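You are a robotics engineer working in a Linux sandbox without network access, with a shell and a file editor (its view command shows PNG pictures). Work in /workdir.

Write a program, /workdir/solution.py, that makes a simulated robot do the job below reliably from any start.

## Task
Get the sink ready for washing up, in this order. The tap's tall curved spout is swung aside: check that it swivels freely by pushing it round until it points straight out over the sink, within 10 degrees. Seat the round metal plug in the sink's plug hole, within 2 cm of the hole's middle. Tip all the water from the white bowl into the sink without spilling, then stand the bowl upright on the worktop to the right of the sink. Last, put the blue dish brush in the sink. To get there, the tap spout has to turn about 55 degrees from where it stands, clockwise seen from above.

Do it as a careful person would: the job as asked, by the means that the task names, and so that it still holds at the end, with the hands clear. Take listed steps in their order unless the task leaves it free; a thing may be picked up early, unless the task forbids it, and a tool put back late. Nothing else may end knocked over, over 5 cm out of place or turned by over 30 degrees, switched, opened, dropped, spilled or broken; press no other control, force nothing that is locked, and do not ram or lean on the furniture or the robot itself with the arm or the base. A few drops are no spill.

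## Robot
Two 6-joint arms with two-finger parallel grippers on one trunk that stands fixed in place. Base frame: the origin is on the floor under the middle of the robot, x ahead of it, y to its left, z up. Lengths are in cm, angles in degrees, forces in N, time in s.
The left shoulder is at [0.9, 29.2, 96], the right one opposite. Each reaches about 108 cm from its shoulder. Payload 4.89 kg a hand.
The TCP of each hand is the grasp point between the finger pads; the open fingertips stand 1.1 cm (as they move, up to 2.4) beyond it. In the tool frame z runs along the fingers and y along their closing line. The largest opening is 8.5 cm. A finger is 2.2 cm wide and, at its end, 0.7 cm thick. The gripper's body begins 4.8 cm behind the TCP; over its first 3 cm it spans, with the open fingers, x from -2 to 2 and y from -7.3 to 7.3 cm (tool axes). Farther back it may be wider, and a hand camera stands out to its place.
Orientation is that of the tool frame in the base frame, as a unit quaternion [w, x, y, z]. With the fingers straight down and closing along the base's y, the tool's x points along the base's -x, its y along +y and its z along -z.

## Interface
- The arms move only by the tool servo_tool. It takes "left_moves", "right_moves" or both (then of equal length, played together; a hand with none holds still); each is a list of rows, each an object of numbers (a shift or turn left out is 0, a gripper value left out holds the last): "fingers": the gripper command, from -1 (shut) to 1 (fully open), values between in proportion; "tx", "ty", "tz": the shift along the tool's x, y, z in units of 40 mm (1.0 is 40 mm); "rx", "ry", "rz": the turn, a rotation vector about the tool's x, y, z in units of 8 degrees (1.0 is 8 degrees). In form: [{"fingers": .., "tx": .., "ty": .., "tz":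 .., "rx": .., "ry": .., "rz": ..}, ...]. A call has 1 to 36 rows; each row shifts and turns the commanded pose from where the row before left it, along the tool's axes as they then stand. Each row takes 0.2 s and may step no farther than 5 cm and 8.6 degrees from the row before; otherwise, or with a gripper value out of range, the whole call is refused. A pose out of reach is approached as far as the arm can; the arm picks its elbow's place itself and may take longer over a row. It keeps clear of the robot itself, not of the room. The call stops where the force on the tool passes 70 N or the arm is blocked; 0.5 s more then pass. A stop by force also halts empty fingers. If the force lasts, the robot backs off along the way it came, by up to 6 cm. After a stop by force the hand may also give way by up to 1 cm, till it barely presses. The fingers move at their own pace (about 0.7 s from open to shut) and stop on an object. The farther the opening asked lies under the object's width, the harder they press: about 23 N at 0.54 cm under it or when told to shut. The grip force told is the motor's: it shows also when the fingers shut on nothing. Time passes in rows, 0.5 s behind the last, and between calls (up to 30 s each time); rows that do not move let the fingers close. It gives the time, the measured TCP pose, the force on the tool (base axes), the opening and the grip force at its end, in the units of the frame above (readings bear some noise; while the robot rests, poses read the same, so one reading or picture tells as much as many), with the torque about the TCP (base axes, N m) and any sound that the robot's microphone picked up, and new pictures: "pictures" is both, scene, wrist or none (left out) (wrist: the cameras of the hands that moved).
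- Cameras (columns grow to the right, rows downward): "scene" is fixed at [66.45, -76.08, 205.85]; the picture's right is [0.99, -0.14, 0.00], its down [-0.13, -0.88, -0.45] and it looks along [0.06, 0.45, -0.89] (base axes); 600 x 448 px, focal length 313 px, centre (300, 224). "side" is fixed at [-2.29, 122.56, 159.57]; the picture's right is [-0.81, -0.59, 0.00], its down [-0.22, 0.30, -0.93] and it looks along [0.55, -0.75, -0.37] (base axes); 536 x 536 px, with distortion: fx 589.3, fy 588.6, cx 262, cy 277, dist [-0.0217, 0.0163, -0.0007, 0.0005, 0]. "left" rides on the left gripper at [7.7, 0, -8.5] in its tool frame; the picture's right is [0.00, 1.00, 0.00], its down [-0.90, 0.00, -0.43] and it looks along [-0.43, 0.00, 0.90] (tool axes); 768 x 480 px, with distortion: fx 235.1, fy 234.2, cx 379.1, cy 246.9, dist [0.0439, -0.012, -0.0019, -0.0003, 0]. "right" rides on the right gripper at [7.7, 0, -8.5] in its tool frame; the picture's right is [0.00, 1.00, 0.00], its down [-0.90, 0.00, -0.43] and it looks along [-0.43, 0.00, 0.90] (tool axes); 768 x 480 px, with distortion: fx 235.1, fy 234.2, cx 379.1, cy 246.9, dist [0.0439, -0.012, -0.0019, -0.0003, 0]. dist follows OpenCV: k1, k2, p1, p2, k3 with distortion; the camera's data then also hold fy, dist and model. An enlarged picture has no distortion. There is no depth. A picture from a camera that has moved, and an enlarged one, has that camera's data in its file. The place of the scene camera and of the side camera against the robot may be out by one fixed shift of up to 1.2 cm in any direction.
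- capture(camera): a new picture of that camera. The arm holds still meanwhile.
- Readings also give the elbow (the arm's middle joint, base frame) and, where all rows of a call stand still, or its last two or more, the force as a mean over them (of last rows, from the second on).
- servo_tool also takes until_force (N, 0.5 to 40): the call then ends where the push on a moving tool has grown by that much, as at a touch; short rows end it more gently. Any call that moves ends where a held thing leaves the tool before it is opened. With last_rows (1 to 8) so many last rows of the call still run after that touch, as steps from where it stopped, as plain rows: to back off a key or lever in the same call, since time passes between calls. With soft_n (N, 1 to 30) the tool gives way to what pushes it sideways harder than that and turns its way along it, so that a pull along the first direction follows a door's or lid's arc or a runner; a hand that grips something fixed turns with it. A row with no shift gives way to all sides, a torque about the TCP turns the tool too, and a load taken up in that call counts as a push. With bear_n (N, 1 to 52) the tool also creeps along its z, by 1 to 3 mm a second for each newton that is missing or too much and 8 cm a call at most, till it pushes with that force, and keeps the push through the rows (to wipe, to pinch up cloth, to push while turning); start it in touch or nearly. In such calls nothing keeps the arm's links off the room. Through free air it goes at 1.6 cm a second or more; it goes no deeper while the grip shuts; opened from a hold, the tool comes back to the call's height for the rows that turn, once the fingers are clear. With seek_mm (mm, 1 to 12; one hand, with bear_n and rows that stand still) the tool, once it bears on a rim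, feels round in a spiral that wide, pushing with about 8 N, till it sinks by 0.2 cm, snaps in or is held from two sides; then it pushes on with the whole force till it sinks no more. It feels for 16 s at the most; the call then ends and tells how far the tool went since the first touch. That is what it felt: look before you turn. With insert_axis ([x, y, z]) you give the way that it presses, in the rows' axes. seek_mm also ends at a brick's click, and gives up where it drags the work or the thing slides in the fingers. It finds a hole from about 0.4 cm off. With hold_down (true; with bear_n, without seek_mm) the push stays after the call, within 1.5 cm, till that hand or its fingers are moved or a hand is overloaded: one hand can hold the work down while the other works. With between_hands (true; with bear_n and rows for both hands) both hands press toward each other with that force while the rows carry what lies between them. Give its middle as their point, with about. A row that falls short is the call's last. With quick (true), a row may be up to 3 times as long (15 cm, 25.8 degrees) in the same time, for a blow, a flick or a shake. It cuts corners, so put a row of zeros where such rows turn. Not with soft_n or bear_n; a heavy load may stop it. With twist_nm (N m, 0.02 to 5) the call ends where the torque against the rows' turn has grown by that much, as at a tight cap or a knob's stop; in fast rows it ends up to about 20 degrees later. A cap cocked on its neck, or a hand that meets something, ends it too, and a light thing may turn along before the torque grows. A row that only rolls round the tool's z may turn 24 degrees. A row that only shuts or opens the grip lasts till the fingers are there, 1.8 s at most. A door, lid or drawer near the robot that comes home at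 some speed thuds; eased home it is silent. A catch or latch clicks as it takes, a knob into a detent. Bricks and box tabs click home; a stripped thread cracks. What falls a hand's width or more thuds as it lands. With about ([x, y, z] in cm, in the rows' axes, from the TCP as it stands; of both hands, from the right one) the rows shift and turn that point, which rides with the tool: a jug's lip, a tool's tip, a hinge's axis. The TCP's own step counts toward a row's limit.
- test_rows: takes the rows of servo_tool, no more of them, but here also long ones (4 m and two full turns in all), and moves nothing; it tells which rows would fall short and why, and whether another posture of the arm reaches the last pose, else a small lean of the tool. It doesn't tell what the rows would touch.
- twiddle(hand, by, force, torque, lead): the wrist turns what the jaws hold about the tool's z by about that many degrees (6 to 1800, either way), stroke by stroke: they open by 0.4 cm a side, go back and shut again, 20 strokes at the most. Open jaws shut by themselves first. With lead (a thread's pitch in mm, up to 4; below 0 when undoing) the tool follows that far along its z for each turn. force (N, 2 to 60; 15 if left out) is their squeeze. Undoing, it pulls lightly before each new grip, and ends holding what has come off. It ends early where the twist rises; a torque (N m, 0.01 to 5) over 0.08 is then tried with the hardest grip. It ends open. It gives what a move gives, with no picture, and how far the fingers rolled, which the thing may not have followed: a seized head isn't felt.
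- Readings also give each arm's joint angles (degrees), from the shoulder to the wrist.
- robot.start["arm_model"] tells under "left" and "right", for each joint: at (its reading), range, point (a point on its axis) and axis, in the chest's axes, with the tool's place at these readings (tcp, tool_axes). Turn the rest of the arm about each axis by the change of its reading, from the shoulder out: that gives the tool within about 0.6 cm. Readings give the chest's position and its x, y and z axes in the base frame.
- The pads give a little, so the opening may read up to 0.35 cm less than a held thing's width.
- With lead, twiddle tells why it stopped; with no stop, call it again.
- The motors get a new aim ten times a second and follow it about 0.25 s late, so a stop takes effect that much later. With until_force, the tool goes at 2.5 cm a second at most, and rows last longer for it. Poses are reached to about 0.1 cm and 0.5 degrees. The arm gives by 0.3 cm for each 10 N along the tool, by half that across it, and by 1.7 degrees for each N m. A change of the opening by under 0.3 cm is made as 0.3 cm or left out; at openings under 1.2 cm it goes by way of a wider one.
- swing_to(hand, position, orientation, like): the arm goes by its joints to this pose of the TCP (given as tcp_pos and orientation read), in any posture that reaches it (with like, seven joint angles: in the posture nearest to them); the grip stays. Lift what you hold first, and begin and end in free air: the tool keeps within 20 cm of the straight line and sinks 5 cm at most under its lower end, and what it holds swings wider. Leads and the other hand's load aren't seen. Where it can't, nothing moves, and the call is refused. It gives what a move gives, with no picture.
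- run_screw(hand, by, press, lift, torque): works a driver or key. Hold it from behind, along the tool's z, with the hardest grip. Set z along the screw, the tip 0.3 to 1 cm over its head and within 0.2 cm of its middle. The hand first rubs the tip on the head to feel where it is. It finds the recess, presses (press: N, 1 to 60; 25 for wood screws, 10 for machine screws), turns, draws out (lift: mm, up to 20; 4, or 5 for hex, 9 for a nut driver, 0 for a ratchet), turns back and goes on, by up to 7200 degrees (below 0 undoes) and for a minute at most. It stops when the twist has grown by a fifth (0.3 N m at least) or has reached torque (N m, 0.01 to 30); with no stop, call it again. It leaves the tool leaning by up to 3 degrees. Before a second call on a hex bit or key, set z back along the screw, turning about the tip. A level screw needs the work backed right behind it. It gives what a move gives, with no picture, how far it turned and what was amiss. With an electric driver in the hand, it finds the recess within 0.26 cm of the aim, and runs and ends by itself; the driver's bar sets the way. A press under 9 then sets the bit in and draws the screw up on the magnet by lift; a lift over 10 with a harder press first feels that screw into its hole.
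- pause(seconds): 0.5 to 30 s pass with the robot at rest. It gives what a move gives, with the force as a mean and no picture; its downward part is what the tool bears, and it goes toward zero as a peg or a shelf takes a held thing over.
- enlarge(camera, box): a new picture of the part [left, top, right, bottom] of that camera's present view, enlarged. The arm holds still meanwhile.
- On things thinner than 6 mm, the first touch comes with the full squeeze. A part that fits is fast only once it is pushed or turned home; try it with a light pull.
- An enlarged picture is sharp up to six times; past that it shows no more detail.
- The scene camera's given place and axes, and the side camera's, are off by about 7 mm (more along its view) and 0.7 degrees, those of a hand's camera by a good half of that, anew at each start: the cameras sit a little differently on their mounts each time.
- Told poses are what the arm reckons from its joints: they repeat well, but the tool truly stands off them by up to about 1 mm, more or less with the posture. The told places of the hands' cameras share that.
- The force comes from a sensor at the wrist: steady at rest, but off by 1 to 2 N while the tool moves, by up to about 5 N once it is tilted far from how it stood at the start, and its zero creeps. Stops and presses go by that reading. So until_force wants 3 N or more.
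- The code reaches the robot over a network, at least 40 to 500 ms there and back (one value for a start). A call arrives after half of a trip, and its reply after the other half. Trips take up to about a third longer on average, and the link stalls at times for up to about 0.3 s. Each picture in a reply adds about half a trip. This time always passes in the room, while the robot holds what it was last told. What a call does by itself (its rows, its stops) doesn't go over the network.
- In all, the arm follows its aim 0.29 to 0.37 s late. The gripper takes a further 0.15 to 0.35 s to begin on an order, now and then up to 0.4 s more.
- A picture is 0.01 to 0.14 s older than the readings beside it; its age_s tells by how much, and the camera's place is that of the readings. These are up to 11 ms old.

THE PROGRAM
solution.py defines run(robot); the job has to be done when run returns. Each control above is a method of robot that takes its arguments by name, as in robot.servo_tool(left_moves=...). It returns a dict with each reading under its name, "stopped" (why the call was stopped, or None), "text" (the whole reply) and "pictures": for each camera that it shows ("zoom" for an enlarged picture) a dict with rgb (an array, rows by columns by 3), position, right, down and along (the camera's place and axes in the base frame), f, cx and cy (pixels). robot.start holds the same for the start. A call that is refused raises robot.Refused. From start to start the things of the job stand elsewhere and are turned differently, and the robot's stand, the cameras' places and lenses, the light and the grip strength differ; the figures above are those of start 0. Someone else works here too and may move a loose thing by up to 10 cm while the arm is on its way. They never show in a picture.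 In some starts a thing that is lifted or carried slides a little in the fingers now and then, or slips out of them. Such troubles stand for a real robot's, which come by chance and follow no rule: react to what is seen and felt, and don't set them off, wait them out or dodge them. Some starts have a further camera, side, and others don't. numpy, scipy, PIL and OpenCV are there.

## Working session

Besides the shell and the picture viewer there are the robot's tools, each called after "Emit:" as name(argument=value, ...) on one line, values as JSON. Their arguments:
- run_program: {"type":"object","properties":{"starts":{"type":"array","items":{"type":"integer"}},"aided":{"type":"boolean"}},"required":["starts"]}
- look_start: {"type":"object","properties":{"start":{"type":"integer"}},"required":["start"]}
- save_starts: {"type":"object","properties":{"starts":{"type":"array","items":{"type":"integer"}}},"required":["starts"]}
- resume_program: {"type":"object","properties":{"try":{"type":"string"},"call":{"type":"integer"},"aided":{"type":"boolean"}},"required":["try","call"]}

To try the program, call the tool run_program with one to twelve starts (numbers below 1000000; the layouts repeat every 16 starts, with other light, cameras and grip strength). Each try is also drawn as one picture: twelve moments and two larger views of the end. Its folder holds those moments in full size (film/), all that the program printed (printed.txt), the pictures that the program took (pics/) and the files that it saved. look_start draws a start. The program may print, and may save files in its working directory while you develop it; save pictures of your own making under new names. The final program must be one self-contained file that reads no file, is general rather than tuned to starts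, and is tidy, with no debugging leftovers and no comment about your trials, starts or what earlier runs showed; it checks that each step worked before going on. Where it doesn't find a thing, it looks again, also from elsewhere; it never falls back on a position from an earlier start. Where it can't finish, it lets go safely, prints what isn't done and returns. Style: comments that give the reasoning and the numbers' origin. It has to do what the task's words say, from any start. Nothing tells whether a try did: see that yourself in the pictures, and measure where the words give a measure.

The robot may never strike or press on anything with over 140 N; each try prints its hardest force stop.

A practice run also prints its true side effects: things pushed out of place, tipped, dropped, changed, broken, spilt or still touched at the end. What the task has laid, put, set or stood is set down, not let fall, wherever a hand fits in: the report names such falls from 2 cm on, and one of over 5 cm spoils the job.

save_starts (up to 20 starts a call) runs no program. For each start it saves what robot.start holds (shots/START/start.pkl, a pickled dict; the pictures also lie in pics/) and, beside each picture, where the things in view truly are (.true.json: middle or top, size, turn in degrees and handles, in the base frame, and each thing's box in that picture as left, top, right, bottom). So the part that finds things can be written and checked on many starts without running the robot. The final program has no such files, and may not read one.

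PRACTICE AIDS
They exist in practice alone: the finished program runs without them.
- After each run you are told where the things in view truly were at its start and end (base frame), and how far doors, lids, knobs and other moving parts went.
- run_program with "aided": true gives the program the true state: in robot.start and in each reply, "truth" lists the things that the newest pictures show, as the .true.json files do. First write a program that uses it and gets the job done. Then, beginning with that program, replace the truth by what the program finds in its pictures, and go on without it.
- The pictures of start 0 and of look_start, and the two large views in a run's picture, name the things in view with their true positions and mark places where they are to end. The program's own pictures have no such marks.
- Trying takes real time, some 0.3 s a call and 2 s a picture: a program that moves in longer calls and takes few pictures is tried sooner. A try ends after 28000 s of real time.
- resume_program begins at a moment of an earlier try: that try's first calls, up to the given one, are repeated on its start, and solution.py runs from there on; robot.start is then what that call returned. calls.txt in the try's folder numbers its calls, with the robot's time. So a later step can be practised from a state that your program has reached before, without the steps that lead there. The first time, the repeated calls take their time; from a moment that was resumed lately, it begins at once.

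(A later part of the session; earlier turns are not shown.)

```bash
cd /workdir && cat src/a_head.py src/b_model.py
```

```text
"""Gets the sink ready for washing up: spout, plug, bowl of water, dish brush.

Lengths are in cm, angles in degrees, forces in N. Places are in the base frame, unless they
are called (u, v, w): those are measured from the point of the worktop's plane that lies over
the plug hole, u toward the wall, v to the left and w up.

The sizes of the things below were measured in enlarged, rectified pictures of them. Where the
things stand is found anew in the pictures, right before each is touched.
"""
import itertools
from collections import namedtuple

import cv2
import numpy as np
from scipy import ndimage
from scipy.spatial import KDTree
from scipy.spatial.transform import Rotation

X, Y, Z = np.eye(3)

# The worktop and the sink, as (u, v, w).
USUAL_TOP = 91.0             # standard worktop height: only the seed of the fit to the sink
FRONT_U, WALL_U = -34.5, 27.1
FLANGE_U, FLANGE_V = 25.5, 27.0      # half sizes of the sink's steel flange
BASIN_U, BASIN_V = (-20.3, 14.3), 21.8
BASIN_CORNER, BASIN_DEPTH = 6.0, 17.0
SEAL_R = 2.5                 # the middle of the black seal in the plug hole, 1 cm wide

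# The tap: a riser, a half circle and a short piece that hangs down, all of one tube.
TAP_U = 20.5
SPOUT_REACH, SPOUT_BEND_W, SPOUT_TIP_W, SPOUT_TUBE = 19.0, 25.2, 20.7, 1.1

# The loose things.
PLUG_R, PLUG_EDGE_H = 3.4, 0.35
KNOB_R, KNOB_H = 0.95, 2.15          # the knob's head: its radius and the height of its middle
BOWL_R, BOWL_H, BOWL_FOOT_R = 9.9, 8.5, 4.55
BRUSH_HEAD_X, BRUSH_HEAD_R, BRUSH_HEAD_H = 10.0, 2.1, 3.1    # from the middle of its 25 cm
BOTTLE_R, BOTTLE_H = 2.9, 20.5

FULL_GAP = 8.5
CALL_ROWS = 36


class Trouble(Exception):
    """A step can't be done."""


# --------------------------------------------------------------------------------------------
# Geometry
# --------------------------------------------------------------------------------------------

Pose = namedtuple("Pose", "p R")


def unit(v):
    return v / np.maximum(np.linalg.norm(v, axis=-1, keepdims=True), 1e-9)


def turn(axis, degrees):
    return Rotation.from_rotvec(unit(np.asarray(axis, float)) * np.radians(degrees)).as_matrix()


def heading(degrees):
    """The level unit vector (or vectors) at this angle from the base's x."""
    a = np.radians(degrees)
    return np.stack([np.cos(a), np.sin(a), np.zeros_like(a)], -1)


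def bearing(v):
    return float(np.degrees(np.arctan2(v[1], v[0])))


def wrap(degrees):
    return (degrees + 180.0) % 360.0 - 180.0


def level_distance(a, b):
    return float(np.hypot(a[0] - b[0], a[1] - b[1]))


def compose(a, b):
    return Pose(a.p + a.R @ b.p, a.R @ b.R)


def invert(a):
    return Pose(-a.R.T @ a.p, a.R.T)


def shifted(pose, by):
    return Pose(pose.p + by, pose.R)


def backed(pose, by):
    """The tool drawn back along its fingers."""
    return shifted(pose, -by * pose.R[:, 2])


def upright(place, yaw):
    return Pose(np.asarray(place, float), turn(Z, yaw))


def tool_axes(yaw, lean=0.0, toward=0.0):
    """Fingers down with the camera looking along `yaw`, then their tips swung by `lean` toward
    the heading `toward`."""
    return turn(np.cross(heading(toward), Z), lean) @ turn(Z, yaw) @ np.diag([-1.0, 1.0, -1.0])


def tip_reach(gap):
    """How far the fingertips stand beyond the TCP: 2.4 shut, 1.1 open, on the links' arc."""
    return 2.4 - 1.3 * (gap / FULL_GAP) ** 2.5


def leg(a, b, anchor=np.zeros(3), step=3.0, swing=7.0, long_way=False, eased=False):
    """Poses from a to b (both included) on which the tool's point `anchor` goes straight.

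    Eased, the speed rises and falls as a half sine, once for each call that the leg takes;
    `step` and `swing` are then its peak."""
    spin = Rotation.from_matrix(b.R @ a.R.T).as_rotvec()
    angle = np.linalg.norm(spin)
    if long_way:
        spin, angle = spin * (1 - 2 * np.pi / angle), 2 * np.pi - angle
    start, end = a.p + a.R @ anchor, b.p + b.R @ anchor
    way = np.linalg.norm(end - start) + angle * np.linalg.norm(anchor)
    count = max(way / step, np.degrees(angle) / swing, 0.1) * (np.pi / 2 if eased else 1.0)
    calls = int(np.ceil(count / (CALL_ROWS - 2))) if eased else 1
    s = np.linspace(0, calls, calls * int(np.ceil(count / calls)) + 1)
    if eased:
        s = (s // 1 + (1 - np.cos(np.pi * (s % 1))) / 2) / calls
    R = Rotation.from_rotvec(s[:, None] * spin).as_matrix() @ a.R
    return Pose(start + s[:, None] * (end - start) - R @ anchor, R)


def joined(legs):
    return Pose(*(np.concatenate([parts[0][:1]] + [part[1:] for part in parts])
                  for parts in zip(*legs)))


def through(poses, **how):
    """The straight legs through these poses, as one path."""
    return joined([leg(a, b, **how) for a, b in zip(poses, poses[1:])])
# --------------------------------------------------------------------------------------------
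# The arm and the room as solids. The controller keeps clear of the robot only, so every path
# is tried on these first.
# --------------------------------------------------------------------------------------------

def balls_between(a, b, count):
    return [a + (b - a) * s for s in np.linspace(0, 1, count)]


def hand_balls(gap):
    """Rows of x, y, z, radius in the tool frame; the first four are the fingers."""
    half, tip = gap / 2, tip_reach(gap)
    fingers = [(0, s * (half + out), tip - back, 1.1)
               for s in (-1, 1) for out, back in ((0.1, 1.0), (0.5, 3.0))]
    links = [(0, s * min(half + 2.3, 5.3), tip - 5.5, 2.0) for s in (-1, 1)]
    knuckles = [(0, s * 4.8, -8.0, 2.4) for s in (-1, 1)]
    body = [(0, 0, z, 4.2) for z in (-9.0, -12.5, -16.0, -19.5, -23.0, -26.2)]
    camera = [(8.3, 0, -9.8, 3.3), (5.0, 0, -11.5, 2.2), (-5.0, 0, -10.5, 2.8)]
    return np.array(fingers + links + knuckles + body + camera, float)


class Arm:
    """One arm in the posture it starts in (elbow up), solved in closed form."""

    def __init__(self, start, hand):
        model = start["arm_model"][hand]
        axes = np.array(start["chest axes"]).T
        point = np.array(model["point"]) @ axes.T + start["chest position"]
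        tcp = axes @ model["tcp"] + start["chest position"]
        self.side = 1 if hand == "right" else -1
        self.base = point[0]
        across = unit(point[1] - point[0])
        offset = (point - self.base) @ across
        in_plane = point - offset[:, None] * across
        self.upper_offset, self.fore_offset, self.wrist_offset = offset[[1, 3, 5]]
        self.upper = np.linalg.norm(in_plane[3] - in_plane[1])
        self.fore = np.linalg.norm(in_plane[4] - in_plane[3])
        along = axes @ np.array(model["tool_axes"][2])
        self.tool = (tcp - point[5]) @ along
        self.wrist = np.linalg.norm(tcp - self.tool * along - point[5])

    def outward(self, place):
        """The heading of the arm's plane when its wrist is over this place."""
        d = place - self.base
        return bearing(d) - self.side * np.degrees(
            np.arcsin(min(1.0, self.wrist_offset / np.hypot(d[0], d[1]))))

    def links(self, path):
        """Balls that cover the links at each pose, their radii, and what the joints have left
        before a limit, in cm or the like."""
        z_tool, x_tool = path.R[:, :, 2], path.R[:, :, 0]
        hub = path.p - self.tool * z_tool
        d = hub - self.base
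        radius = np.hypot(d[:, 0], d[:, 1])
        plane = np.arctan2(d[:, 1], d[:, 0]) - self.side * np.arcsin(
            np.minimum(1.0, self.wrist_offset / radius))
        out = heading(np.degrees(plane))
        across = self.side * np.cross(Z, out)
        normal = self.side * np.cross(z_tool, across)
        link = unit(normal)
        wrist2 = hub - self.wrist * link
        wrist1 = wrist2 - (self.wrist_offset - self.fore_offset) * across
        ahead, above = np.sum((wrist1 - self.base) * out, 1), wrist1[:, 2] - self.base[2]
        span = np.hypot(ahead, above)
        rise = np.arctan2(above, ahead) + np.arccos(np.clip(
            (self.upper ** 2 + span ** 2 - self.fore ** 2) / (2 * self.upper * span), -1, 1))
        bend = self.base + self.upper * (np.cos(rise)[:, None] * out + np.sin(rise)[:, None] * Z)
        elbow = bend + self.fore_offset * across
        roll = np.degrees(np.unwrap(np.arctan2(
            np.sum(np.cross(x_tool, link) * z_tool, 1), -np.sum(link * x_tool, 1))))
        # Radii: the links' and housings' own, as the fixed cameras show them, rounded up.
        parts = [(balls_between(self.base + self.upper_offset * across,
                                bend + self.upper_offset * across, 6)[2:], 5.5),
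                 (balls_between(elbow + 2 * across, elbow + 14 * across, 3), 6.2),
                 (balls_between(elbow, wrist1, 10), 4.4),
                 (balls_between(wrist1 - 2 * across, wrist2, 4), 4.3),
                 (balls_between(wrist2 - link, hub, 4), 4.3)]
        centres = np.stack([c for balls, _ in parts for c in balls], 1)
        radii = np.array([r for balls, r in parts for _ in balls])
        left = np.min([
            2.0 * (self.upper + self.fore - span),       # a straight elbow
            span - 22.0, radius - 22.0,                  # folded, or over its own base
            20.0 * (np.linalg.norm(normal, axis=1) - 0.3),   # the wrist's singularity
            (175.0 - np.abs(roll)) / 5.0], 0)            # the last joint's range
        return centres, radii, left


Solid = namedtuple("Solid", "a b radius height")     # stands on the line a-b, grown by radius


def solid_distance(solid, points):
    a, ab = solid.a[:2], solid.b[:2] - solid.a[:2]
    d = points[..., :2] - a
    s = np.clip(d @ ab / max(ab @ ab, 1e-9), 0, 1)
    aside = np.linalg.norm(d - s[..., None] * ab, axis=-1) - solid.radius
    over = points[..., 2] - solid.a[2] - solid.height
    return np.where((aside > 0) & (over > 0), np.hypot(aside, over), np.maximum(aside, over))


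class Kitchen:
    """The sink's frame, the spout's angle and the loose things as they were last seen."""

    def __init__(self, frame):
        self.frame = frame
        self.yaw = bearing(frame.R[:, 0])
        self.top = frame.p[2]
        # The angles at which the spout may stand (0 is straight out): any, till it is measured.
        self.spout = list(range(-60, 61, 15))
        self.solids = {}

    def at(self, u, v, w=0.0):
        return self.frame.p + self.frame.R @ np.array([u, v, w], float)

    def local(self, points):
        return (points - self.frame.p) @ self.frame.R

    def hole(self):
        return self.at(0, 0, -BASIN_DEPTH)

    def spout_way(self, angle):
        return heading(self.yaw + 180.0 + angle)

    def spout_end(self, angle, w):
        return self.at(TAP_U, 0, w) + SPOUT_REACH * self.spout_way(angle)

    def inside_basin(self, points):
        """How far the points lie inside the basin's walls, seen from above."""
        q = self.local(points)
        du = np.abs(q[..., 0] - np.mean(BASIN_U)) - (np.ptp(BASIN_U) / 2 - BASIN_CORNER)
        dv = np.abs(q[..., 1]) - (BASIN_V - BASIN_CORNER)
        return BASIN_CORNER - (np.hypot(np.maximum(du, 0), np.maximum(dv, 0))
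                               + np.minimum(np.maximum(du, dv), 0))

    def places(self, near=None, within=np.inf):
        """Grids of the places where a thing may stand: on the worktop, and in the basin."""
        uv = grid([(FRONT_U + WALL_U) / 2, 0, 0], [(WALL_U - FRONT_U) / 2, 100, 0],
                  [PLACE_STEP, PLACE_STEP, 0])
        places = self.frame.p + uv @ self.frame.R.T
        if near is not None:
            places = places[np.linalg.norm((places - near)[:, :2], axis=1) < within]
        inside = self.inside_basin(places)
        return places[inside < 0], places[inside > 2] - BASIN_DEPTH * Z

    def floor_in_sight(self, eye, places):
        """Those places on the basin's floor that its rim doesn't hide."""
        crossing = places + (eye - places) * (self.top - places[:, 2:]) / (eye[2] - places[:, 2:])
        return places[(self.inside_basin(crossing) > 0) | (eye[2] < self.top)]

    def worktop_distance(self, points):
        q = self.local(points)
        before, w = FRONT_U - q[..., 0], q[..., 2]
        slab = np.where((before > 0) & (w > 0), np.hypot(before, w), np.maximum(before, w))
        inside = self.inside_basin(points)
        basin = np.minimum(np.hypot(inside, np.maximum(w, 0)), w + BASIN_DEPTH)
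        return np.where(inside > 0, basin, slab)

    def spout_distance(self, points, angle):
        d = points - self.at(TAP_U, 0)
        way = self.spout_way(angle)
        r, aside, w = d @ way, d @ np.cross(Z, way), d[..., 2]
        bend = SPOUT_REACH / 2
        arc = np.abs(np.hypot(r - bend, w - SPOUT_BEND_W) - bend)
        straight = np.minimum(np.abs(r), np.hypot(r - SPOUT_REACH, np.maximum(SPOUT_TIP_W - w, 0)))
        return np.hypot(np.where(w > SPOUT_BEND_W, arc, straight), aside) - SPOUT_TUBE

    def distance(self, points, ignore=()):
        """From the points to the wall, the tap and the loose things."""
        # The tap's body and its lever, which stands 7 cm to the right and 17 cm high.
        body = Solid(self.at(TAP_U, 0), self.at(TAP_U, -7.0), 3.0, 17.5)
        d = [WALL_U - self.local(points)[..., 0], solid_distance(body, points)]
        d += [solid_distance(solid, points) for name, solids in self.solids.items()
              for solid in solids if name not in ignore]
        if "spout" not in ignore:
            d += [self.spout_distance(points, angle) for angle in self.spout]
        return np.min(d, 0)

    def slack(self, arm, path, gap, load=None, ignore=(), landing=False):
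        """The least room that the arm, the hand and its load have anywhere on the path.

        `load` holds balls in the tool frame. With `landing`, the fingers and the load are meant
        to come down to the surface under them, so that doesn't count."""
        centres, radii, left = arm.links(path)
        hand = hand_balls(gap)
        low = np.arange(len(hand)) < 6
        if load is not None:
            hand, low = np.vstack([hand, load]), np.r_[low, np.ones(len(load), bool)]
        riding = path.p[:, None] + np.einsum("nij,mj->nmi", path.R, hand[:, :3])
        lifted = riding + (5.0 if landing else 0.0) * low[:, None] * Z
        forearm = slice(7, 18)
        own = (np.linalg.norm(riding[:, :, None] - centres[:, None, forearm], axis=-1)
               - hand[:, 3, None] - radii[forearm])
        return min(left.min(), own.min() + 2.0,
                   (self.worktop_distance(centres) - radii).min(),
                   (self.distance(centres, [n for n in ignore if n != "spout"]) - radii).min(),
                   (self.worktop_distance(lifted) - hand[:, 3]).min(),
                   (self.distance(riding, ignore) - hand[:, 3]).min())


def plug_balls():
    return np.array([(*(2.9 * heading(a))[:2], 0.5, 0.5) for a in range(0, 360, 45)])


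def bowl_balls():
    """Points on the bowl's rim, belly and foot, from the middle of its foot."""
    rings = ((BOWL_R, BOWL_H, 24), (8.6, 4.2, 16), (BOWL_FOOT_R, 0.0, 8))
    return np.array([(*(r * heading(360.0 * i / n))[:2], h, 0.1)
                     for r, h, n in rings for i in range(n)])


def brush_height(x):
    """Of the middle of the handle, as the brush stands on its bristles and its tail."""
    return np.interp(x, [-11.5, -6.5, 0.0, 5.0, 7.0], [0.8, 1.3, 2.4, 3.2, 3.3])


def brush_half_width(x):
    return np.interp(x, [-4.0, 0.5, 4.0, 8.0], [1.15, 0.85, 0.8, 1.0])


def brush_balls():
    """The brush from its middle on the ground, with its head toward +x."""
    handle = [(x, 0, brush_height(x), 1.0) for x in np.linspace(-11.5, 7, 9)]
    return np.array(handle + [(BRUSH_HEAD_X, 0, 2.5, 2.6)])


def carried(balls, hold):
    """A thing's balls in the tool frame; `hold` is the tool's pose in the thing's frame."""
    return np.c_[(balls[:, :3] - hold.p) @ hold.R, balls[:, 3]]
```

```bash
cd /workdir && cat src/c_vision.py
```

```text
# --------------------------------------------------------------------------------------------
# Seeing. Each thing's outline is projected into a hand camera's picture, and the place is
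# sought at which the contrast across that outline is highest.
# --------------------------------------------------------------------------------------------

PLACE_STEP = 0.4     # of the grid of places that is searched: the width of the bowl's rim


class View:
    """One picture of a hand camera. Colours are kept as logarithms, so that a difference is a
    contrast whatever the exposure, and a colour cast only adds a constant."""

    def __init__(self, picture, camera):
        self.camera = camera
        self.focal = np.array([picture["f"], picture.get("fy", picture["f"])])
        self.middle = np.array([picture["cx"], picture["cy"]])
        self.dist = picture.get("dist", np.zeros(5))
        logs = np.log(picture["rgb"].astype(np.float32) + 6.0)
        self.light = cv2.GaussianBlur(logs.mean(2), (0, 0), 0.7)
        red, green, blue = np.moveaxis(cv2.GaussianBlur(logs, (0, 0), 1.2), 2, 0)
        self.blue, self.green = blue - red, green - (red + blue) / 2

    def hide(self, balls):
        """Blanks what these balls (rows of x, y, z, radius) cover."""
        rows, columns = np.indices(self.light.shape)
        rays = unit(np.dstack([(np.dstack([columns, rows]) - self.middle) / self.focal,
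                               np.ones(rows.shape)]))
        for ball in balls:
            centre = (ball[:3] - self.camera.p) @ self.camera.R
            covered = rays @ centre > np.sqrt(max(centre @ centre - ball[3] ** 2, 0.0))
            for image in (self.light, self.blue, self.green):
                image[covered] = np.nan

    def pixels(self, points):
        q = (points - self.camera.p) @ self.camera.R
        # Beyond 68 degrees off the axis the lens model folds back; that is off the picture.
        ahead = q[..., 2] > 0.4 * np.hypot(q[..., 0], q[..., 1])
        depth = np.where(ahead, q[..., 2], 1.0)
        x, y = q[..., 0] / depth, q[..., 1] / depth
        k1, k2, p1, p2, k3 = self.dist
        r2 = x * x + y * y
        grow = 1 + r2 * (k1 + r2 * (k2 + r2 * k3))
        bent = np.stack([x * grow + 2 * p1 * x * y + p2 * (r2 + 2 * x * x),
                         y * grow + 2 * p2 * x * y + p1 * (r2 + 2 * y * y)], -1)
        return np.where(ahead[..., None], bent * self.focal + self.middle, -9.0)

    def sample(self, image, points):
        """The image's values at these points; NaN where they aren't in sight."""
        where = np.moveaxis(self.pixels(points)[..., ::-1], -1, 0)
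        return ndimage.map_coordinates(image, where, order=1, cval=np.nan)

    def step(self, points, across, image=None):
        """How much the image (by default the light) rises over these points in this way."""
        image = self.light if image is None else image
        return self.sample(image, points + across) - self.sample(image, points - across)


def vote(evidence, clear):
    """The share of an outline (the last axis) that has its evidence, from -1 to 1.

    Evidence over `clear` counts no more, so that one strong edge doesn't outweigh the rest. Up
    to a third of the outline may be out of sight without loss."""
    seen = np.maximum(np.isfinite(evidence).sum(-1), evidence.shape[-1] * 2 / 3)
    return np.nansum(np.tanh(evidence / clear), -1) / seen


def grid(start, spans, steps):
    counts = [round(span / step) if step else 0 for span, step in zip(spans, steps)]
    lines = [s + np.arange(-n, n + 1) * step for s, n, step in zip(start, counts, steps)]
    return np.stack(np.meshgrid(*lines, indexing="ij"), -1).reshape(-1, len(lines))


def search(score, candidates, steps, rounds=4):
    """The best of the candidates, refined on ever finer grids, and its score.

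    `score` takes rows of parameters and how fine the grid is (1 at first)."""
    steps, fine = np.array(steps, float), 1.0
    for _ in range(rounds + 1):
        scores = np.concatenate([score(part, fine) for part in
                                 np.array_split(candidates, len(candidates) // 2000 + 1)])
        best = candidates[np.argmax(scores)]
        fine /= 2
        candidates = grid(best, 2 * fine * steps, fine * steps)
    return best, float(scores.max())


def camera_shift(view, tool):
    """How far the camera truly sits from its told place, in the tool frame, or None.

    The open fingers are 12 cm from it, where 0.4 cm of mounting error make 8 pixels and the
    0.4 degrees of tilt only 1.6. The pads are 2.2 cm wide with corners of 0.5 cm radius, and
    their faces stand 8.58 cm apart."""
    half, tip = 8.58 / 2, tip_reach(FULL_GAP)
    edges = ([((-1.1, half, z), (-0.6, -0.8, 0)) for z in np.linspace(-2.4, 0.3, 8)]
             + [((x, half, tip), (0, -0.85, 0.5)) for x in np.linspace(-0.5, 0.5, 5)]
             + [((1.01, y, tip - 0.21), (0.82, 0, 0.58)) for y in np.linspace(4.4, 4.85, 6)])
    points, across = np.swapaxes(np.concatenate([edges, np.array(edges) * [1, -1, 1]]), 0, 1)

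    def score(shifts, fine):
        places = tool.p + (points - shifts[:, None]) @ tool.R.T
        return vote(view.step(places, max(0.3 * fine, 0.07) * across @ tool.R.T), 0.6)

    shift, quality = search(score, grid([0] * 3, [1.5] * 3, [0.25] * 3), [0.25] * 3)
    return shift if quality > 0.35 else None


def sink_outline():
    """Points on the edges of the white worktop (round the flange, at the front and at the
    wall), and at each the way onto the worktop."""
    along, far = np.linspace(-0.85, 0.85, 16), np.linspace(30, 60, 6)
    edges = [((s * FLANGE_U, a * FLANGE_V, 0), s * X) for s in (-1, 1) for a in along[::2]]
    edges += [((a * FLANGE_U, s * FLANGE_V, 0), s * Y) for s in (-1, 1) for a in along]
    edges += [((FRONT_U, a * 60, 0), X) for a in along]
    edges += [((WALL_U, s * v, 0), -X) for s in (-1, 1) for v in far]
    return np.swapaxes(np.array(edges, float), 0, 1)


def placed(points, rows):
    """The points of a thing's own frame at each row of x, y, z, yaw."""
    ahead = heading(rows[:, 3])[:, None]
    return (rows[:, None, :3] + points[:, :1] * ahead + points[:, 1:2] * np.cross(Z, ahead)
            + points[:, 2:3] * Z)


def find_sink(view):
    """The sink's frame, or None. All that borders on the worktop is darker than it."""
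    points, onto = sink_outline()

    def score(rows, fine):
        width = max(1.5 * fine, 0.3) * onto
        return vote(view.sample(view.light, placed(points + width, rows))
                    - view.sample(view.light, placed(points - width, rows)), 0.3)

    # Anywhere before the robot within its reach, and roughly facing it.
    steps = [1.5, 2.0, 2.0, 3.0]
    best, quality = search(score, grid([85, 10, USUAL_TOP, 0], [24, 40, 6, 12], steps), steps)
    return upright(best[:3], best[3]) if quality > 0.55 else None


def ring(count=40):
    return heading(np.arange(count) * 360.0 / count)


def find_hole(view, kitchen):
    """The plug hole's middle, by the black seal in it; None if that doesn't show."""
    rays, floor = ring(), kitchen.hole()

    def score(rows, fine):
        light = [view.sample(view.light, rows[:, None] + (SEAL_R + off) * rays)
                 for off in (-1.1, 0.0, 1.2)]
        return vote(np.minimum(light[0], light[2]) - light[1], 1.0)

    steps = [0.3, 0.3, 0.0]
    best, quality = search(score, grid(floor, [3, 3, 0], steps), steps, 3)
    return best if quality > 0.3 else None


def is_black(view, points, around):
    """The seal is 1.5 or more darker than the steel `around` it, chrome seldom 0.9."""
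    return view.sample(view.light, points) < np.nanmedian(view.sample(view.light, around)) - 0.9


def seal_share(view, hole):
    """How much of the seal's ring shows: a sixth with the plug 1 cm off, near half at 2 cm."""
    return float(is_black(view, hole + SEAL_R * ring(), hole + 6.0 * ring()).mean())


def find_spout(views, kitchen):
    """The spout's angle, or None. Chrome mirrors everything, so the evidence is an edge of either
    sign on both sides of the tube, with a plain background next to it."""
    bend, radius = np.radians(np.linspace(50, 180, 20)), SPOUT_REACH / 2
    out = np.r_[radius * (1 - np.cos(bend)), np.full(4, SPOUT_REACH)]
    up = np.r_[SPOUT_BEND_W + radius * np.sin(bend),
               np.linspace(SPOUT_BEND_W - 1, SPOUT_TIP_W + 0.5, 4)]
    angles, foot = np.arange(-100.0, 100.1, 0.5), kitchen.at(TAP_U, 0)
    tube = foot + out[:, None] * kitchen.spout_way(angles)[:, None] + up[:, None] * Z
    riser = foot + np.arange(0, SPOUT_BEND_W + 3)[:, None] * Z
    total = np.zeros(len(angles))
    for view in views:
        sight = unit(tube - view.camera.p)
        across = unit(np.cross(np.gradient(tube, axis=1), sight))
        sides, beside = ([np.abs(view.step(tube + s * r * across, 0.3 * across)) for s in (-1, 1)]
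                         for r in (SPOUT_TUBE, SPOUT_TUBE + 0.9))
        evidence = (np.tanh(np.minimum(*sides) / 0.1) + np.tanh(sum(sides) / 0.4)
                    - np.tanh(sum(beside) / 0.4))
        # The riser's edges would pass for the spout's.
        apart = np.linalg.norm(sight[:, :, None] - unit(riser - view.camera.p), axis=-1).min(-1)
        evidence[apart * np.linalg.norm(riser[-1] - view.camera.p) < 2.0] = np.nan
        total += vote(evidence, 1.5) / len(views)
    return float(angles[np.argmax(total)]) if total.max() > 0.35 else None


def best_place(score, places, least, sized=False):
    """The best of these places, which lie on one level, as a frame; None below `least`.

    With `sized`, the thing's height is fitted too, by its size in the picture."""
    if not len(places):
        return None
    best, quality = search(lambda rows, fine: score(rows[:, None], fine), places,
                           [PLACE_STEP, PLACE_STEP, PLACE_STEP if sized else 0.0], 3)
    return upright(best, 0.0) if quality > least else None


def find_plug(view, places):
    """The plug on the worktop: a round edge, with the tone of steel inside it."""
    rays = ring()

    def score(middles, fine):
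        middles = middles + PLUG_EDGE_H * Z
        edge = view.step(middles + PLUG_R * rays, max(0.35 * fine, 0.12) * rays)
        darker, warmer = (view.step(middles + 3.2 * rays[::2], rays[::2], image)
                          for image in (view.light, view.blue))
        # Against the worktop, steel is about 0.6 darker and 0.27 less blue.
        steel = np.minimum(0.45 - np.abs(darker - 0.65), 0.3 - np.abs(warmer - 0.3))
        return np.minimum(vote(edge, 0.15), vote(steel, 0.05) + 0.4)

    return best_place(score, places, 0.55)


def find_sunk_plug(view, places):
    """The plug on the sink's floor: a round edge of either sign, but not the black seal's."""
    rays = ring()

    def score(middles, fine):
        middles = middles + PLUG_EDGE_H * Z
        edge = np.abs(view.step(middles + PLUG_R * rays, max(0.3 * fine, 0.12) * rays))
        return vote(edge * ~is_black(view, middles + 2.7 * rays, places[::7]), 0.15)

    return best_place(score, places, 0.6)


def find_bowl(view, places):
    """White on white, only the bowl's rim shows: a thin line, lighter than the wall inside."""
    rays = ring(48)

    def score(middles, fine):
        rim, aside = middles + (BOWL_R - 0.1) * rays + BOWL_H * Z, max(0.8 * fine, 0.45) * rays
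        inner, line, outer = (view.sample(view.light, rim + s * aside) for s in (-1, 0, 1))
        return vote(np.minimum(line - inner, line - outer + 0.02), 0.05)

    return best_place(score, places, 0.3, sized=True)


def water_share(view, bowl):
    """The share of the bowl's inside that has the water's teal tint, seen from above.

    The tint is greener against red than the dry wall under the rim, by about 0.15."""
    inside = grid([0, 0, 2.0], [8, 8, 0], [0.5, 0.5, 0])
    inside = inside[np.hypot(inside[:, 0], inside[:, 1]) < 8.0]
    teal = view.green + view.blue / 2
    dry = np.nanmedian(view.sample(teal, bowl.p + 8.9 * ring() + 7.5 * Z))
    return float(np.mean(view.sample(teal, bowl.p + inside) > dry + 0.08))


def brush_outline():
    """Points on the edge of the brush's blue, and the outward way at each, in its frame."""
    x = np.linspace(-11.5, 7.0, 12)
    spine = np.c_[x, 0 * x, brush_height(x)]
    head = np.array([BRUSH_HEAD_X, 0, BRUSH_HEAD_H])
    rays = heading(np.linspace(-135, 135, 16))
    points = [spine + s * brush_half_width(x)[:, None] * Y for s in (-1, 1)]
    outward = [np.tile(s * Y, (len(x), 1)) for s in (-1, 1)]
    return (np.concatenate(points + [head + BRUSH_HEAD_R * rays, [[-12.4, 0, 0.8]] * 3]),
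            np.concatenate(outward + [rays, [-X] * 3]))


def find_brush(view, places):
    """The brush's frame, with x toward its head, or None."""
    points, outward = brush_outline()
    blue = view.sample(view.blue, places + 2.2 * Z)
    if not np.isfinite(blue).any():
        return None
    places = places[blue > np.nanmedian(blue) + 0.3][::3]
    if not len(places):
        return None

    def score(rows, fine):
        width = max(1.0 * fine, 0.4) * outward
        return vote(view.sample(view.blue, placed(points - width, rows))
                    - view.sample(view.blue, placed(points + width, rows)), 0.4)

    yaws = np.arange(0, 360, 5.0)
    candidates = np.c_[np.repeat(places, len(yaws), 0), np.tile(yaws, len(places))]
    best, quality = search(score, candidates, [0.8, 0.8, 0.0, 5.0])
    return upright(best[:3], best[3]) if quality > 0.6 else None


def find_bottle(view, places):
    """The washing-up liquid: dark at the foot and over its label, and green above that."""
    def score(middles, fine):
        toward = unit((view.camera.p - middles) * [1, 1, 0])
        aside = np.cross(Z, toward)
        front = middles + BOTTLE_R * toward
        dark = [view.sample(view.light, front + toward)
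                - view.sample(view.light, front + h * Z + s * aside)
                for h in (0.6, 1.8, 12.0, 13.0) for s in (-1, 1)]
        green = [view.sample(view.green, middles + h * Z + s * aside)
                 - view.sample(view.green, front + toward)
                 for h in (16.0, 17.5) for s in (-1, 1)]
        return vote(np.hstack([np.hstack(dark) - 0.7, 3 * (np.hstack(green) - 0.12)]), 0.5)

    return best_place(score, places, 0.45)


def find_clutter(view, places):
    """Those places that aren't seen to be bare worktop, apart from what blue covers.

    Shadows and steel only make the white warmer; cloth, sponge and bottle shift its green."""
    green, blue = (view.sample(image, places) for image in (view.green, view.blue))
    coloured = np.abs(green - np.nanmedian(green)) > 0.13
    return places[np.isnan(green) | (coloured & (blue < np.nanmedian(blue) + 0.25))]
```

```bash
cd /workdir && cat src/d_hand.py
```

```text
# --------------------------------------------------------------------------------------------
# Moving
# --------------------------------------------------------------------------------------------

ROOMY = 3.5      # slack beyond which more is of no use: the models are good to about 1.5 cm
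TIGHT = 0.7      # slack under which a path isn't taken


class Upset(Exception):
    """A move met something, or lost what it carried; the step is to be taken up anew."""


class Hand:
    """One arm with its gripper and its camera."""

    def __init__(self, robot, name):
        self.robot, self.name = robot, name
        self.arm = Arm(robot.start, name)
        self.readings = robot.start
        self.aim = self.pose()       # rows go on from the commanded pose, not the measured one
        self.shifts = []             # of the camera from its told place, as measured so far
        self.load = None             # balls round what it carries, in the tool frame

    def pose(self):
        w, x, y, z = self.readings[self.name + "_orientation"]
        return Pose(np.array(self.readings[self.name + "_tcp_pos"], float),
                    Rotation.from_quat([x, y, z, w]).as_matrix())

    def gap(self):
        return self.readings[self.name + "_finger_gap"]

    def holds(self):
        """The motor presses, and the fingers aren't shut on nothing."""
        return self.readings[self.name + "_gripper_force"] > 4.0 and self.gap() > 0.4

    def send(self, rows, **how):
        """Plays the rows; tells whether they were cut short."""
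        self.readings = self.robot.servo_tool(**{self.name + "_moves": rows}, **how)
        pose = self.pose()
        off = np.linalg.norm(pose.p - self.aim.p)
        askew = np.degrees(Rotation.from_matrix(pose.R @ self.aim.R.T).magnitude())
        short = bool(self.readings["stopped"]) or off > 1.5 or askew > 5.0
        if short or off > 0.3 or askew > 1.0:
            self.aim = pose
        return short

    def follow(self, path, touch=None):
        """Goes through the path's poses; tells whether it was stopped on the way."""
        poses = list(map(Pose, *path))
        while poses:
            steps = [compose(invert(a), b) for a, b in zip([self.aim] + poses, poses[:CALL_ROWS])]
            rows = np.array([[*step.p / 4.0, *Rotation.from_matrix(step.R).as_rotvec(True) / 8.0]
                             for step in steps])
            if len(poses) > CALL_ROWS:
                # The arm halts between calls: let that be where it is slow anyway.
                speed = np.linalg.norm(rows, axis=1)
                rows = rows[:np.flatnonzero(speed < speed[4:].min() + 0.1)[-1] + 1]
            self.aim, poses = poses[len(rows) - 1], poses[len(rows):]
            rows = [dict(zip(("tx", "ty", "tz", "rx", "ry", "rz"), row)) for row in rows.tolist()]
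            if self.send(rows, **({"until_force": touch} if touch else {})):
                return True
        return False

    def move(self, path):
        """Through free air."""
        if self.follow(path):
            raise Upset(f"the {self.name} hand was stopped: {self.readings['stopped']}")

    def go(self, pose, step=3.0):
        self.move(leg(self.aim, pose, step=step, eased=True))

    def feel(self, pose, force, step):
        """Straight toward the pose, to the first touch; tells whether there was one.

        The stop takes 0.25 s and the arm gives 0.3 cm for 10 N, so rows of 0.2 cm (1 cm/s) add
        about 8 N to the force asked."""
        return self.follow(leg(self.aim, pose, step=step), force)

    def grip(self, gap):
        self.send([{"fingers": min(1.0, 2 * gap / FULL_GAP - 1)}])

    def wait(self, seconds):
        """Tells the mean upward force on the tool meanwhile."""
        self.readings = self.robot.pause(seconds=seconds)
        return self.readings[self.name + "_mean force"][2]

    def look(self):
        picture = self.robot.capture(camera=self.name)["pictures"][self.name]
        told = Pose(np.array(picture["position"], float),
                    np.array([picture[key] for key in ("right", "down", "along")], float).T)
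        view, tool = View(picture, told), self.pose()
        if self.gap() > FULL_GAP - 0.1 and len(self.shifts) < 7:
            shift = camera_shift(view, tool)
            self.shifts += [] if shift is None else [shift]
        if self.shifts:
            view.camera = shifted(told, tool.R @ np.median(self.shifts, 0))
        balls = hand_balls(self.gap())[:9]
        view.hide(np.c_[tool.p + balls[:, :3] @ tool.R.T, balls[:, 3] + 0.3])
        return view


def over_rim(kitchen, pose):
    """The pose drawn back along the fingers till it is clear of the basin, if it is in it."""
    depth = kitchen.top + 8.0 - pose.p[2]
    return backed(pose, depth / -pose.R[2, 2]) if depth > 9.0 else pose


def route(kitchen, hand, goal, step=4.0, swing=8.0, anchor=np.zeros(3)):
    """The shortest of a few ways to the goal that has room: straight, or lifted on the way and,
    if need be, drawn toward the robot."""
    start, end = over_rim(kitchen, hand.aim), over_rim(kitchen, goal)
    how = dict(step=step, swing=swing, anchor=anchor, eased=True)

    def slack(path):
        return kitchen.slack(hand.arm, path, hand.gap(), hand.load)

    def lifted(pose, w, u):
        q = kitchen.local(pose.p)
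        return Pose(kitchen.at(min(q[0], u), q[1], max(q[2], w)), pose.R)

    # No way has more room than its ends.
    wanted = min(ROOMY, slack(leg(start, start)) - 0.3, slack(leg(end, end)) - 0.3)
    best, most = None, -np.inf
    for u, w in itertools.product((np.inf, -18.0, -30.0), (0.0, 12.0, 20.0, 28.0, 36.0)):
        a, b = lifted(start, w, u), lifted(end, w, u)
        spin = Rotation.from_matrix(b.R @ a.R.T).magnitude()
        for long_way in (False, True)[:1 + (spin > 0.5)]:
            path = joined([leg(start, a, **how), leg(a, b, long_way=long_way, **how),
                           leg(b, end, **how)])
            room = slack(path)
            if room > most:
                best, most = path, room
            if most >= wanted:
                break
        if most >= wanted:
            break
    if most < min(TIGHT, wanted - 0.5):
        raise Trouble(f"the {hand.name} hand has no free way")
    return joined([leg(hand.aim, start, **how), best, leg(end, goal, **how)])
```

```bash
cd /workdir && cat src/e_job.py
```

```text
# --------------------------------------------------------------------------------------------
# The three things that are carried. A hold is the tool's pose in the thing's frame.
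# --------------------------------------------------------------------------------------------

def plug_hold(lean):
    """The pads round the knob, whose middle lies 0.85 cm from their tips: that leaves the tips
    0.5 cm over the disc. The tool leans in the plane of the pads, which keeps the plug level."""
    R = tool_axes(0, lean, 0)
    return Pose(KNOB_H * Z - (tip_reach(2 * KNOB_R) - 0.85) * R[:, 2], R)


def brush_hold(yaw, lean):
    """Across the thick part of the handle, with the tips 0.7 cm over the ground."""
    R = tool_axes(yaw, lean, yaw)
    tips = np.array([-3.5, 0, 0.7 + 0.6 * abs(np.sin(np.radians(lean)))])
    return Pose(tips - tip_reach(2.3) * R[:, 2], R)


def bowl_holds(lean, depth, aside):
    """Astride the wall at the bowl's -x, with the camera to one side or the other. The rim lies
    `depth` behind the TCP, and `aside` from it toward the finger that is in the bowl."""
    z, inward = turn(Y, -lean) @ -Z, turn(Y, -lean) @ X
    tcp = np.array([0.2 - BOWL_R, 0, BOWL_H]) + depth * z - aside * inward
    return [Pose(tcp, np.array([x, np.cross(z, x), z]).T) for x in (-Y, Y)]


def plug_solids(frame):
    return [Solid(frame.p, frame.p, PLUG_R, 0.8), Solid(frame.p, frame.p, KNOB_R, 2.7)]


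def bowl_solids(frame):
    return [Solid(frame.p, frame.p, BOWL_R, BOWL_H)]


def brush_solids(frame):
    tail, middle, head = (frame.p + x * frame.R[:, 0] for x in (-11.5, -2.0, BRUSH_HEAD_X))
    return [Solid(tail, middle, 1.2, 2.8), Solid(middle, head, 1.0, 3.9),
            Solid(head, head, 2.7, 3.9)]


# round: it looks the same from all sides; hover: how far back along the fingers the last look is
# taken; open_gap: with which the fingers come and go; shut_gap: to which they are told to close;
# held: the range of gaps that a good hold gives.
Thing = namedtuple(
    "Thing", "name find find_sunk solids balls holds round hover open_gap shut_gap held")

PLUG = Thing("plug", find_plug, find_sunk_plug, plug_solids, plug_balls(),
             [plug_hold(lean) for lean in (0, 10, -10, 18, -18, 26, 34, 40)],
             True, 8.0, 4.4, 0.0, (1.3, 2.5))
BRUSH = Thing("brush", find_brush, find_brush, brush_solids, brush_balls(),
              [brush_hold(yaw, lean) for lean in (0, 12, -12, 24, -24) for yaw in (0, 180)],
              False, 10.0, 5.0, 0.0, (1.1, 3.0))
# With the rim near the palm, the inner finger curls round the wall. That holds the bowl at any
# tilt, but a weak grip bears only about 0.8 N m so: the empty bowl makes 0.5, the full one 1.
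BOWL = Thing("bowl", find_bowl, None, bowl_solids, bowl_balls(), bowl_holds(39, 4.1, 1.3),
             True, 10.0, 5.0, 0.0, (1.0, 3.0))
# So the full bowl is hooked instead: its rim catches behind the inner pad (2.3 cm behind the TCP)
# and its belly lies on the outer fingertip. The jaws close to 0.4 cm under that span, as a strong
# grip would else tip the bowl back. Its own weight wedges it, up to a tilt of about 55 degrees.
FULL_BOWL = BOWL._replace(holds=bowl_holds(64, 2.7, 2.15), open_gap=6.5, shut_gap=3.6,
                          held=(3.6, 4.6))

LIFT = 3.5       # how far a thing is lifted straight up, and from how high it is felt down
TRIES = 8        # for each step

Way = namedtuple("Way", "thing hand hold start goal room")


def turned(place):
    """A round thing at this place, turned every way."""
    return [upright(place, yaw) for yaw in range(0, 360, 15)]


# --------------------------------------------------------------------------------------------
# Finding, picking and placing
# --------------------------------------------------------------------------------------------

class Worker:
    """Both hands at the sink. One works at a time, while the other waits at its side."""

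    def __init__(self, robot):
        self.left, self.right = Hand(robot, "left"), Hand(robot, "right")
        self.kitchen = None
        self.seen = {}           # each thing's frame, as long as it is known
        self.clutter = None      # the places right of the sink that aren't bare
        self.busy = None         # the hand that is out over the worktop
        self.under_way = None    # the way of the thing that it carries

    # ---- moving about ----

    def parked(self, hand):
        """At the height and reach that the hands start with, out at the arm's own side."""
        return Pose(np.array([35.0, -56.0 * hand.arm.side, 126.0]), tool_axes(0))

    def park(self):
        if self.busy is not None:
            self.busy.move(route(self.kitchen, self.busy, self.parked(self.busy)))
            self.busy = None

    def travel(self, hand, goal, **how):
        if self.busy is not hand:
            self.park()
            self.busy = hand
        hand.move(route(self.kitchen, hand, goal, **how))

    def slack(self, hand, poses, gap, **how):
        return self.kitchen.slack(hand.arm, through(poses, step=5.0), gap, **how)

    def look_from(self, hand, u, v, w, yaw=0.0, lean=10.0):
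        self.travel(hand, Pose(self.kitchen.at(u, v, w), tool_axes(yaw, lean, yaw)))
        return hand.look()

    # ---- finding ----

    def survey(self):
        """Finds the sink, and what else shows in the same picture."""
        for hand in (self.left, self.right):
            hand.grip(FULL_GAP)
        self.right.go(self.parked(self.right), step=4.0)
        # 37 cm over a worktop, the wide lens takes in all of it that the arms reach.
        for x, y in ((62.0, 20.0), (55.0, 0.0), (55.0, 40.0)):
            self.left.go(Pose(np.array([x, y, USUAL_TOP + 37]), tool_axes(0, 8, 0)), step=4.0)
            view = self.left.look()
            frame = find_sink(view)
            if frame is not None:
                break
        else:
            raise Trouble("the sink isn't in sight")
        self.kitchen, self.busy = Kitchen(frame), self.left
        for thing in (BOWL, PLUG, BRUSH):
            self.spot(thing, view)
        self.spot_bottle(view)

    def survey_right(self):
        """Looks over the worktop to the right of the sink."""
        view = self.look_from(self.right, -27, -50, 39, lean=12)
        self.spot_bottle(view)
        self.clutter = find_clutter(view, self.kitchen.places(self.kitchen.at(-8, -50), 40)[0])
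        return view

    def spot_bottle(self, view):
        bottle = find_bottle(view, self.kitchen.places()[0])
        if bottle is not None:
            self.kitchen.solids["bottle"] = [Solid(bottle.p, bottle.p, BOTTLE_R + 0.5, BOTTLE_H)]

    def note(self, thing, frame):
        self.seen[thing.name] = frame
        self.kitchen.solids[thing.name] = [] if frame is None else thing.solids(frame)
        return frame

    def spot(self, thing, view, near=None):
        """Seeks the thing in this view, and notes where it is if it shows.

        From a place `near` which it was, it may have been moved by up to 10 cm."""
        worktop, floor = self.kitchen.places(near, 14.0)
        frame = thing.find(view, worktop)
        if frame is None and thing.find_sunk:
            frame = thing.find_sunk(view, self.kitchen.floor_in_sight(view.camera.p, floor))
        return frame and self.note(thing, frame)

    def where(self, thing):
        """Where the thing was last seen; if that isn't known, it is sought."""
        if self.seen.get(thing.name) is not None:
            return self.seen[thing.name]
        stations = [(self.left, -22, 0, 30), (self.right, -27, -50, 39), (self.left, -27, 45, 37),
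                    (self.right, -18, -30, 32), (self.right, -18, -66, 32),
                    (self.left, -22, -20, 30), (self.left, -18, 62, 32)]
        for hand, u, v, w in sorted(stations, key=lambda station: station[0] is not self.busy):
            frame = self.spot(thing, self.look_from(hand, u, v, w))
            if frame is not None:
                return frame
        raise Trouble(f"the {thing.name} isn't to be found")

    # ---- choosing a way ----

    def room_at(self, places, apart_from):
        """How far each place is from the clutter, the other things and the worktop's edges."""
        q = self.kitchen.local(places)
        flange = np.hypot(np.maximum(np.abs(q[:, 0]) - FLANGE_U, 0),
                          np.maximum(np.abs(q[:, 1]) - FLANGE_V, 0))
        return np.min([KDTree(self.clutter).query(places)[0], flange, q[:, 0] - FRONT_U,
                       self.kitchen.distance(places, ["spout", apart_from])], 0)

    def free_places(self, thing, us, vs, needed, ample):
        """Those of these places on the worktop that have room, the best first. A centimetre of
        room is worth ten of nearness to the left arm, which has to reach them all."""
        places = np.array([self.kitchen.at(u, v) for u in us for v in vs])
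        room = np.minimum(self.room_at(places, thing.name), ample)
        order = np.argsort(0.1 * np.linalg.norm(places - self.left.arm.base, axis=1) - room)
        return [places[i] for i in order if room[i] > needed]

    def grasp_room(self, hand, thing, frame, hold):
        """The slack of coming to the thing at this frame, and of leaving it there."""
        grasp = compose(frame, hold)
        hover = backed(grasp, thing.hover)
        room = self.slack(hand, [hover, grasp], thing.open_gap, ignore=[thing.name], landing=True)
        if room < TIGHT:
            return room
        return min(room, self.slack(hand, [over_rim(self.kitchen, hover), hover], FULL_GAP))

    def load_room(self, hand, thing, frame, hold):
        """The slack of lifting the thing from this frame, or of lowering it there."""
        grasp = compose(frame, hold)
        above = shifted(grasp, LIFT * Z)
        return self.slack(hand, [over_rim(self.kitchen, above), above, grasp], thing.held[1],
                          load=carried(thing.balls, hold), ignore=[thing.name], landing=True)

    def best_frame(self, hand, thing, frames, hold, lying=False):
        """The first of the frames that is roomy, else the roomiest, and its slack."""
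        if thing.round:
            # The wrist is least twisted, and the reach longest, with the hand facing outward.
            frames = sorted(frames, key=lambda frame: abs(wrap(
                bearing(frame.R[:, 0]) - hand.arm.outward(frame.p))))
        best, most = None, -np.inf
        for frame in frames:
            room = self.grasp_room(hand, thing, frame, hold)
            if room > most and not lying:
                room = min(room, self.load_room(hand, thing, frame, hold))
            if room > most:
                best, most = frame, room
            if most >= ROOMY:
                break
        return best, min(most, ROOMY)

    def best_way(self, hand, thing, frame, goals):
        """How this hand best takes the thing from its frame to one of the goals, or None."""
        starts = turned(frame.p) if thing.round else [frame]
        best, needed = None, TIGHT
        for hold in thing.holds:
            start, room = self.best_frame(hand, thing, starts, hold, lying=True)
            if room > needed:
                goal, goal_room = self.best_frame(hand, thing, goals, hold)
                if min(room, goal_room) > needed:
                    best = Way(thing, hand, hold, start, goal, min(room, goal_room))
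                    needed = best.room + 0.7     # later holds lean more, so have to be worth it
        return best

    def relay(self, thing, frame, stops, goals):
        """The best way to a stop from which the left hand can take the thing on to its goal."""
        best, most = None, -np.inf
        for stop in stops:
            onward = self.best_way(self.left, thing, stop[0], goals)
            if onward is None or onward.room <= most or level_distance(stop[0].p, frame.p) < 3:
                continue
            for hand in (self.right, self.left):
                way = self.best_way(hand, thing, frame, stop)
                if way is not None and min(way.room, onward.room) > most + 0.5:
                    best, most = way, min(way.room, onward.room)
            if most > 2.5:
                break
        return best

    # ---- picking and placing ----

    def pick(self, way):
        """Takes the thing and lifts it."""
        thing, hand, start = way.thing, way.hand, way.start
        self.travel(hand, backed(compose(start, way.hold), thing.hover))
        frame = self.spot(thing, hand.look(), start.p)
        if frame is None:
            self.note(thing, None)
            raise Upset(f"the {thing.name} isn't where it was")
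        frame = Pose(frame.p, start.R) if thing.round else frame
        if np.linalg.norm(frame.p - start.p) > 1.5 or frame.R[:, 0] @ start.R[:, 0] < 0.99:
            raise Upset(f"the {thing.name} has been moved")
        grasp = compose(frame, way.hold)
        hand.grip(thing.open_gap)
        try:
            hand.go(backed(grasp, thing.hover - 3.0))
            if hand.feel(backed(grasp, 1.5), 5.0, 0.4) or hand.feel(grasp, 5.0, 0.2):
                # A touch just short of the grasp is the ground, or the plug's disc.
                if np.linalg.norm(hand.aim.p - grasp.p) > 0.9:
                    raise Upset(f"the fingers met something on the way to the {thing.name}")
                hand.go(shifted(hand.aim, 0.3 * Z))
            hand.grip(thing.shut_gap)
            if not (hand.holds() and thing.held[0] < hand.gap() < thing.held[1]):
                raise Upset(f"the fingers missed the {thing.name}")
        except Upset:
            self.let_go(way)
            raise
        self.note(thing, None)
        self.under_way, hand.load = way._replace(start=frame), carried(thing.balls, way.hold)
        hand.go(shifted(hand.aim, LIFT * Z), step=0.7)

    def carry(self, way, pose):
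        """At half speed, turning about the thing's own middle, so that water doesn't slosh."""
        self.travel(way.hand, pose, step=2.0, swing=5.0, anchor=invert(way.hold).p)
        if not way.hand.holds():
            raise Upset(f"the {way.thing.name} slipped out of the fingers")

    def place(self, way, goal):
        """Sets the thing down by touch and leaves it. Tells what it weighed."""
        hand, pose = way.hand, compose(goal, way.hold)
        self.carry(way, shifted(pose, LIFT * Z))
        laden = hand.wait(0.5)
        if not (hand.feel(shifted(pose, 1.0 * Z), 5.0, 0.35)
                or hand.feel(shifted(pose, -2.0 * Z), 5.0, 0.2)):
            raise Upset(f"the {way.thing.name} met no ground")
        self.let_go(way)
        self.spot(way.thing, hand.look(), goal.p)
        return hand.wait(0.5) - laden

    def let_go(self, way):
        thing, hand = way.thing, way.hand
        hand.grip(thing.open_gap)
        self.under_way = hand.load = None
        self.note(thing, None)
        hand.follow(leg(hand.aim, backed(hand.aim, thing.hover), step=1.5, eased=True))
        hand.grip(FULL_GAP)

    def shift(self, way):
        if way is None:
            raise Trouble("it is out of reach")
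        self.pick(way)
        self.place(way, way.goal)

    def recover(self):
        """Empties the hand: what it still holds goes back to where it was, else straight down."""
        way = self.under_way
        if way is None:
            return
        if way.hand.holds():
            try:
                self.place(way, way.start)
            except (Trouble, Upset):
                way.hand.feel(shifted(way.hand.aim, -40.0 * Z), 5.0, 0.35)
                self.let_go(way)
        else:
            self.under_way = way.hand.load = None
            way.hand.grip(FULL_GAP)
            self.spot(way.thing, way.hand.look())

    def insist(self, check, action):
        """Acts till the check says that the outcome holds."""
        for _ in range(TRIES):
            try:
                if check():
                    return
                action()
            except Upset as upset:
                print("Taking it up anew:", upset)
                self.recover()
        if not check():
            raise Trouble(f"it didn't come right in {TRIES} tries")
```

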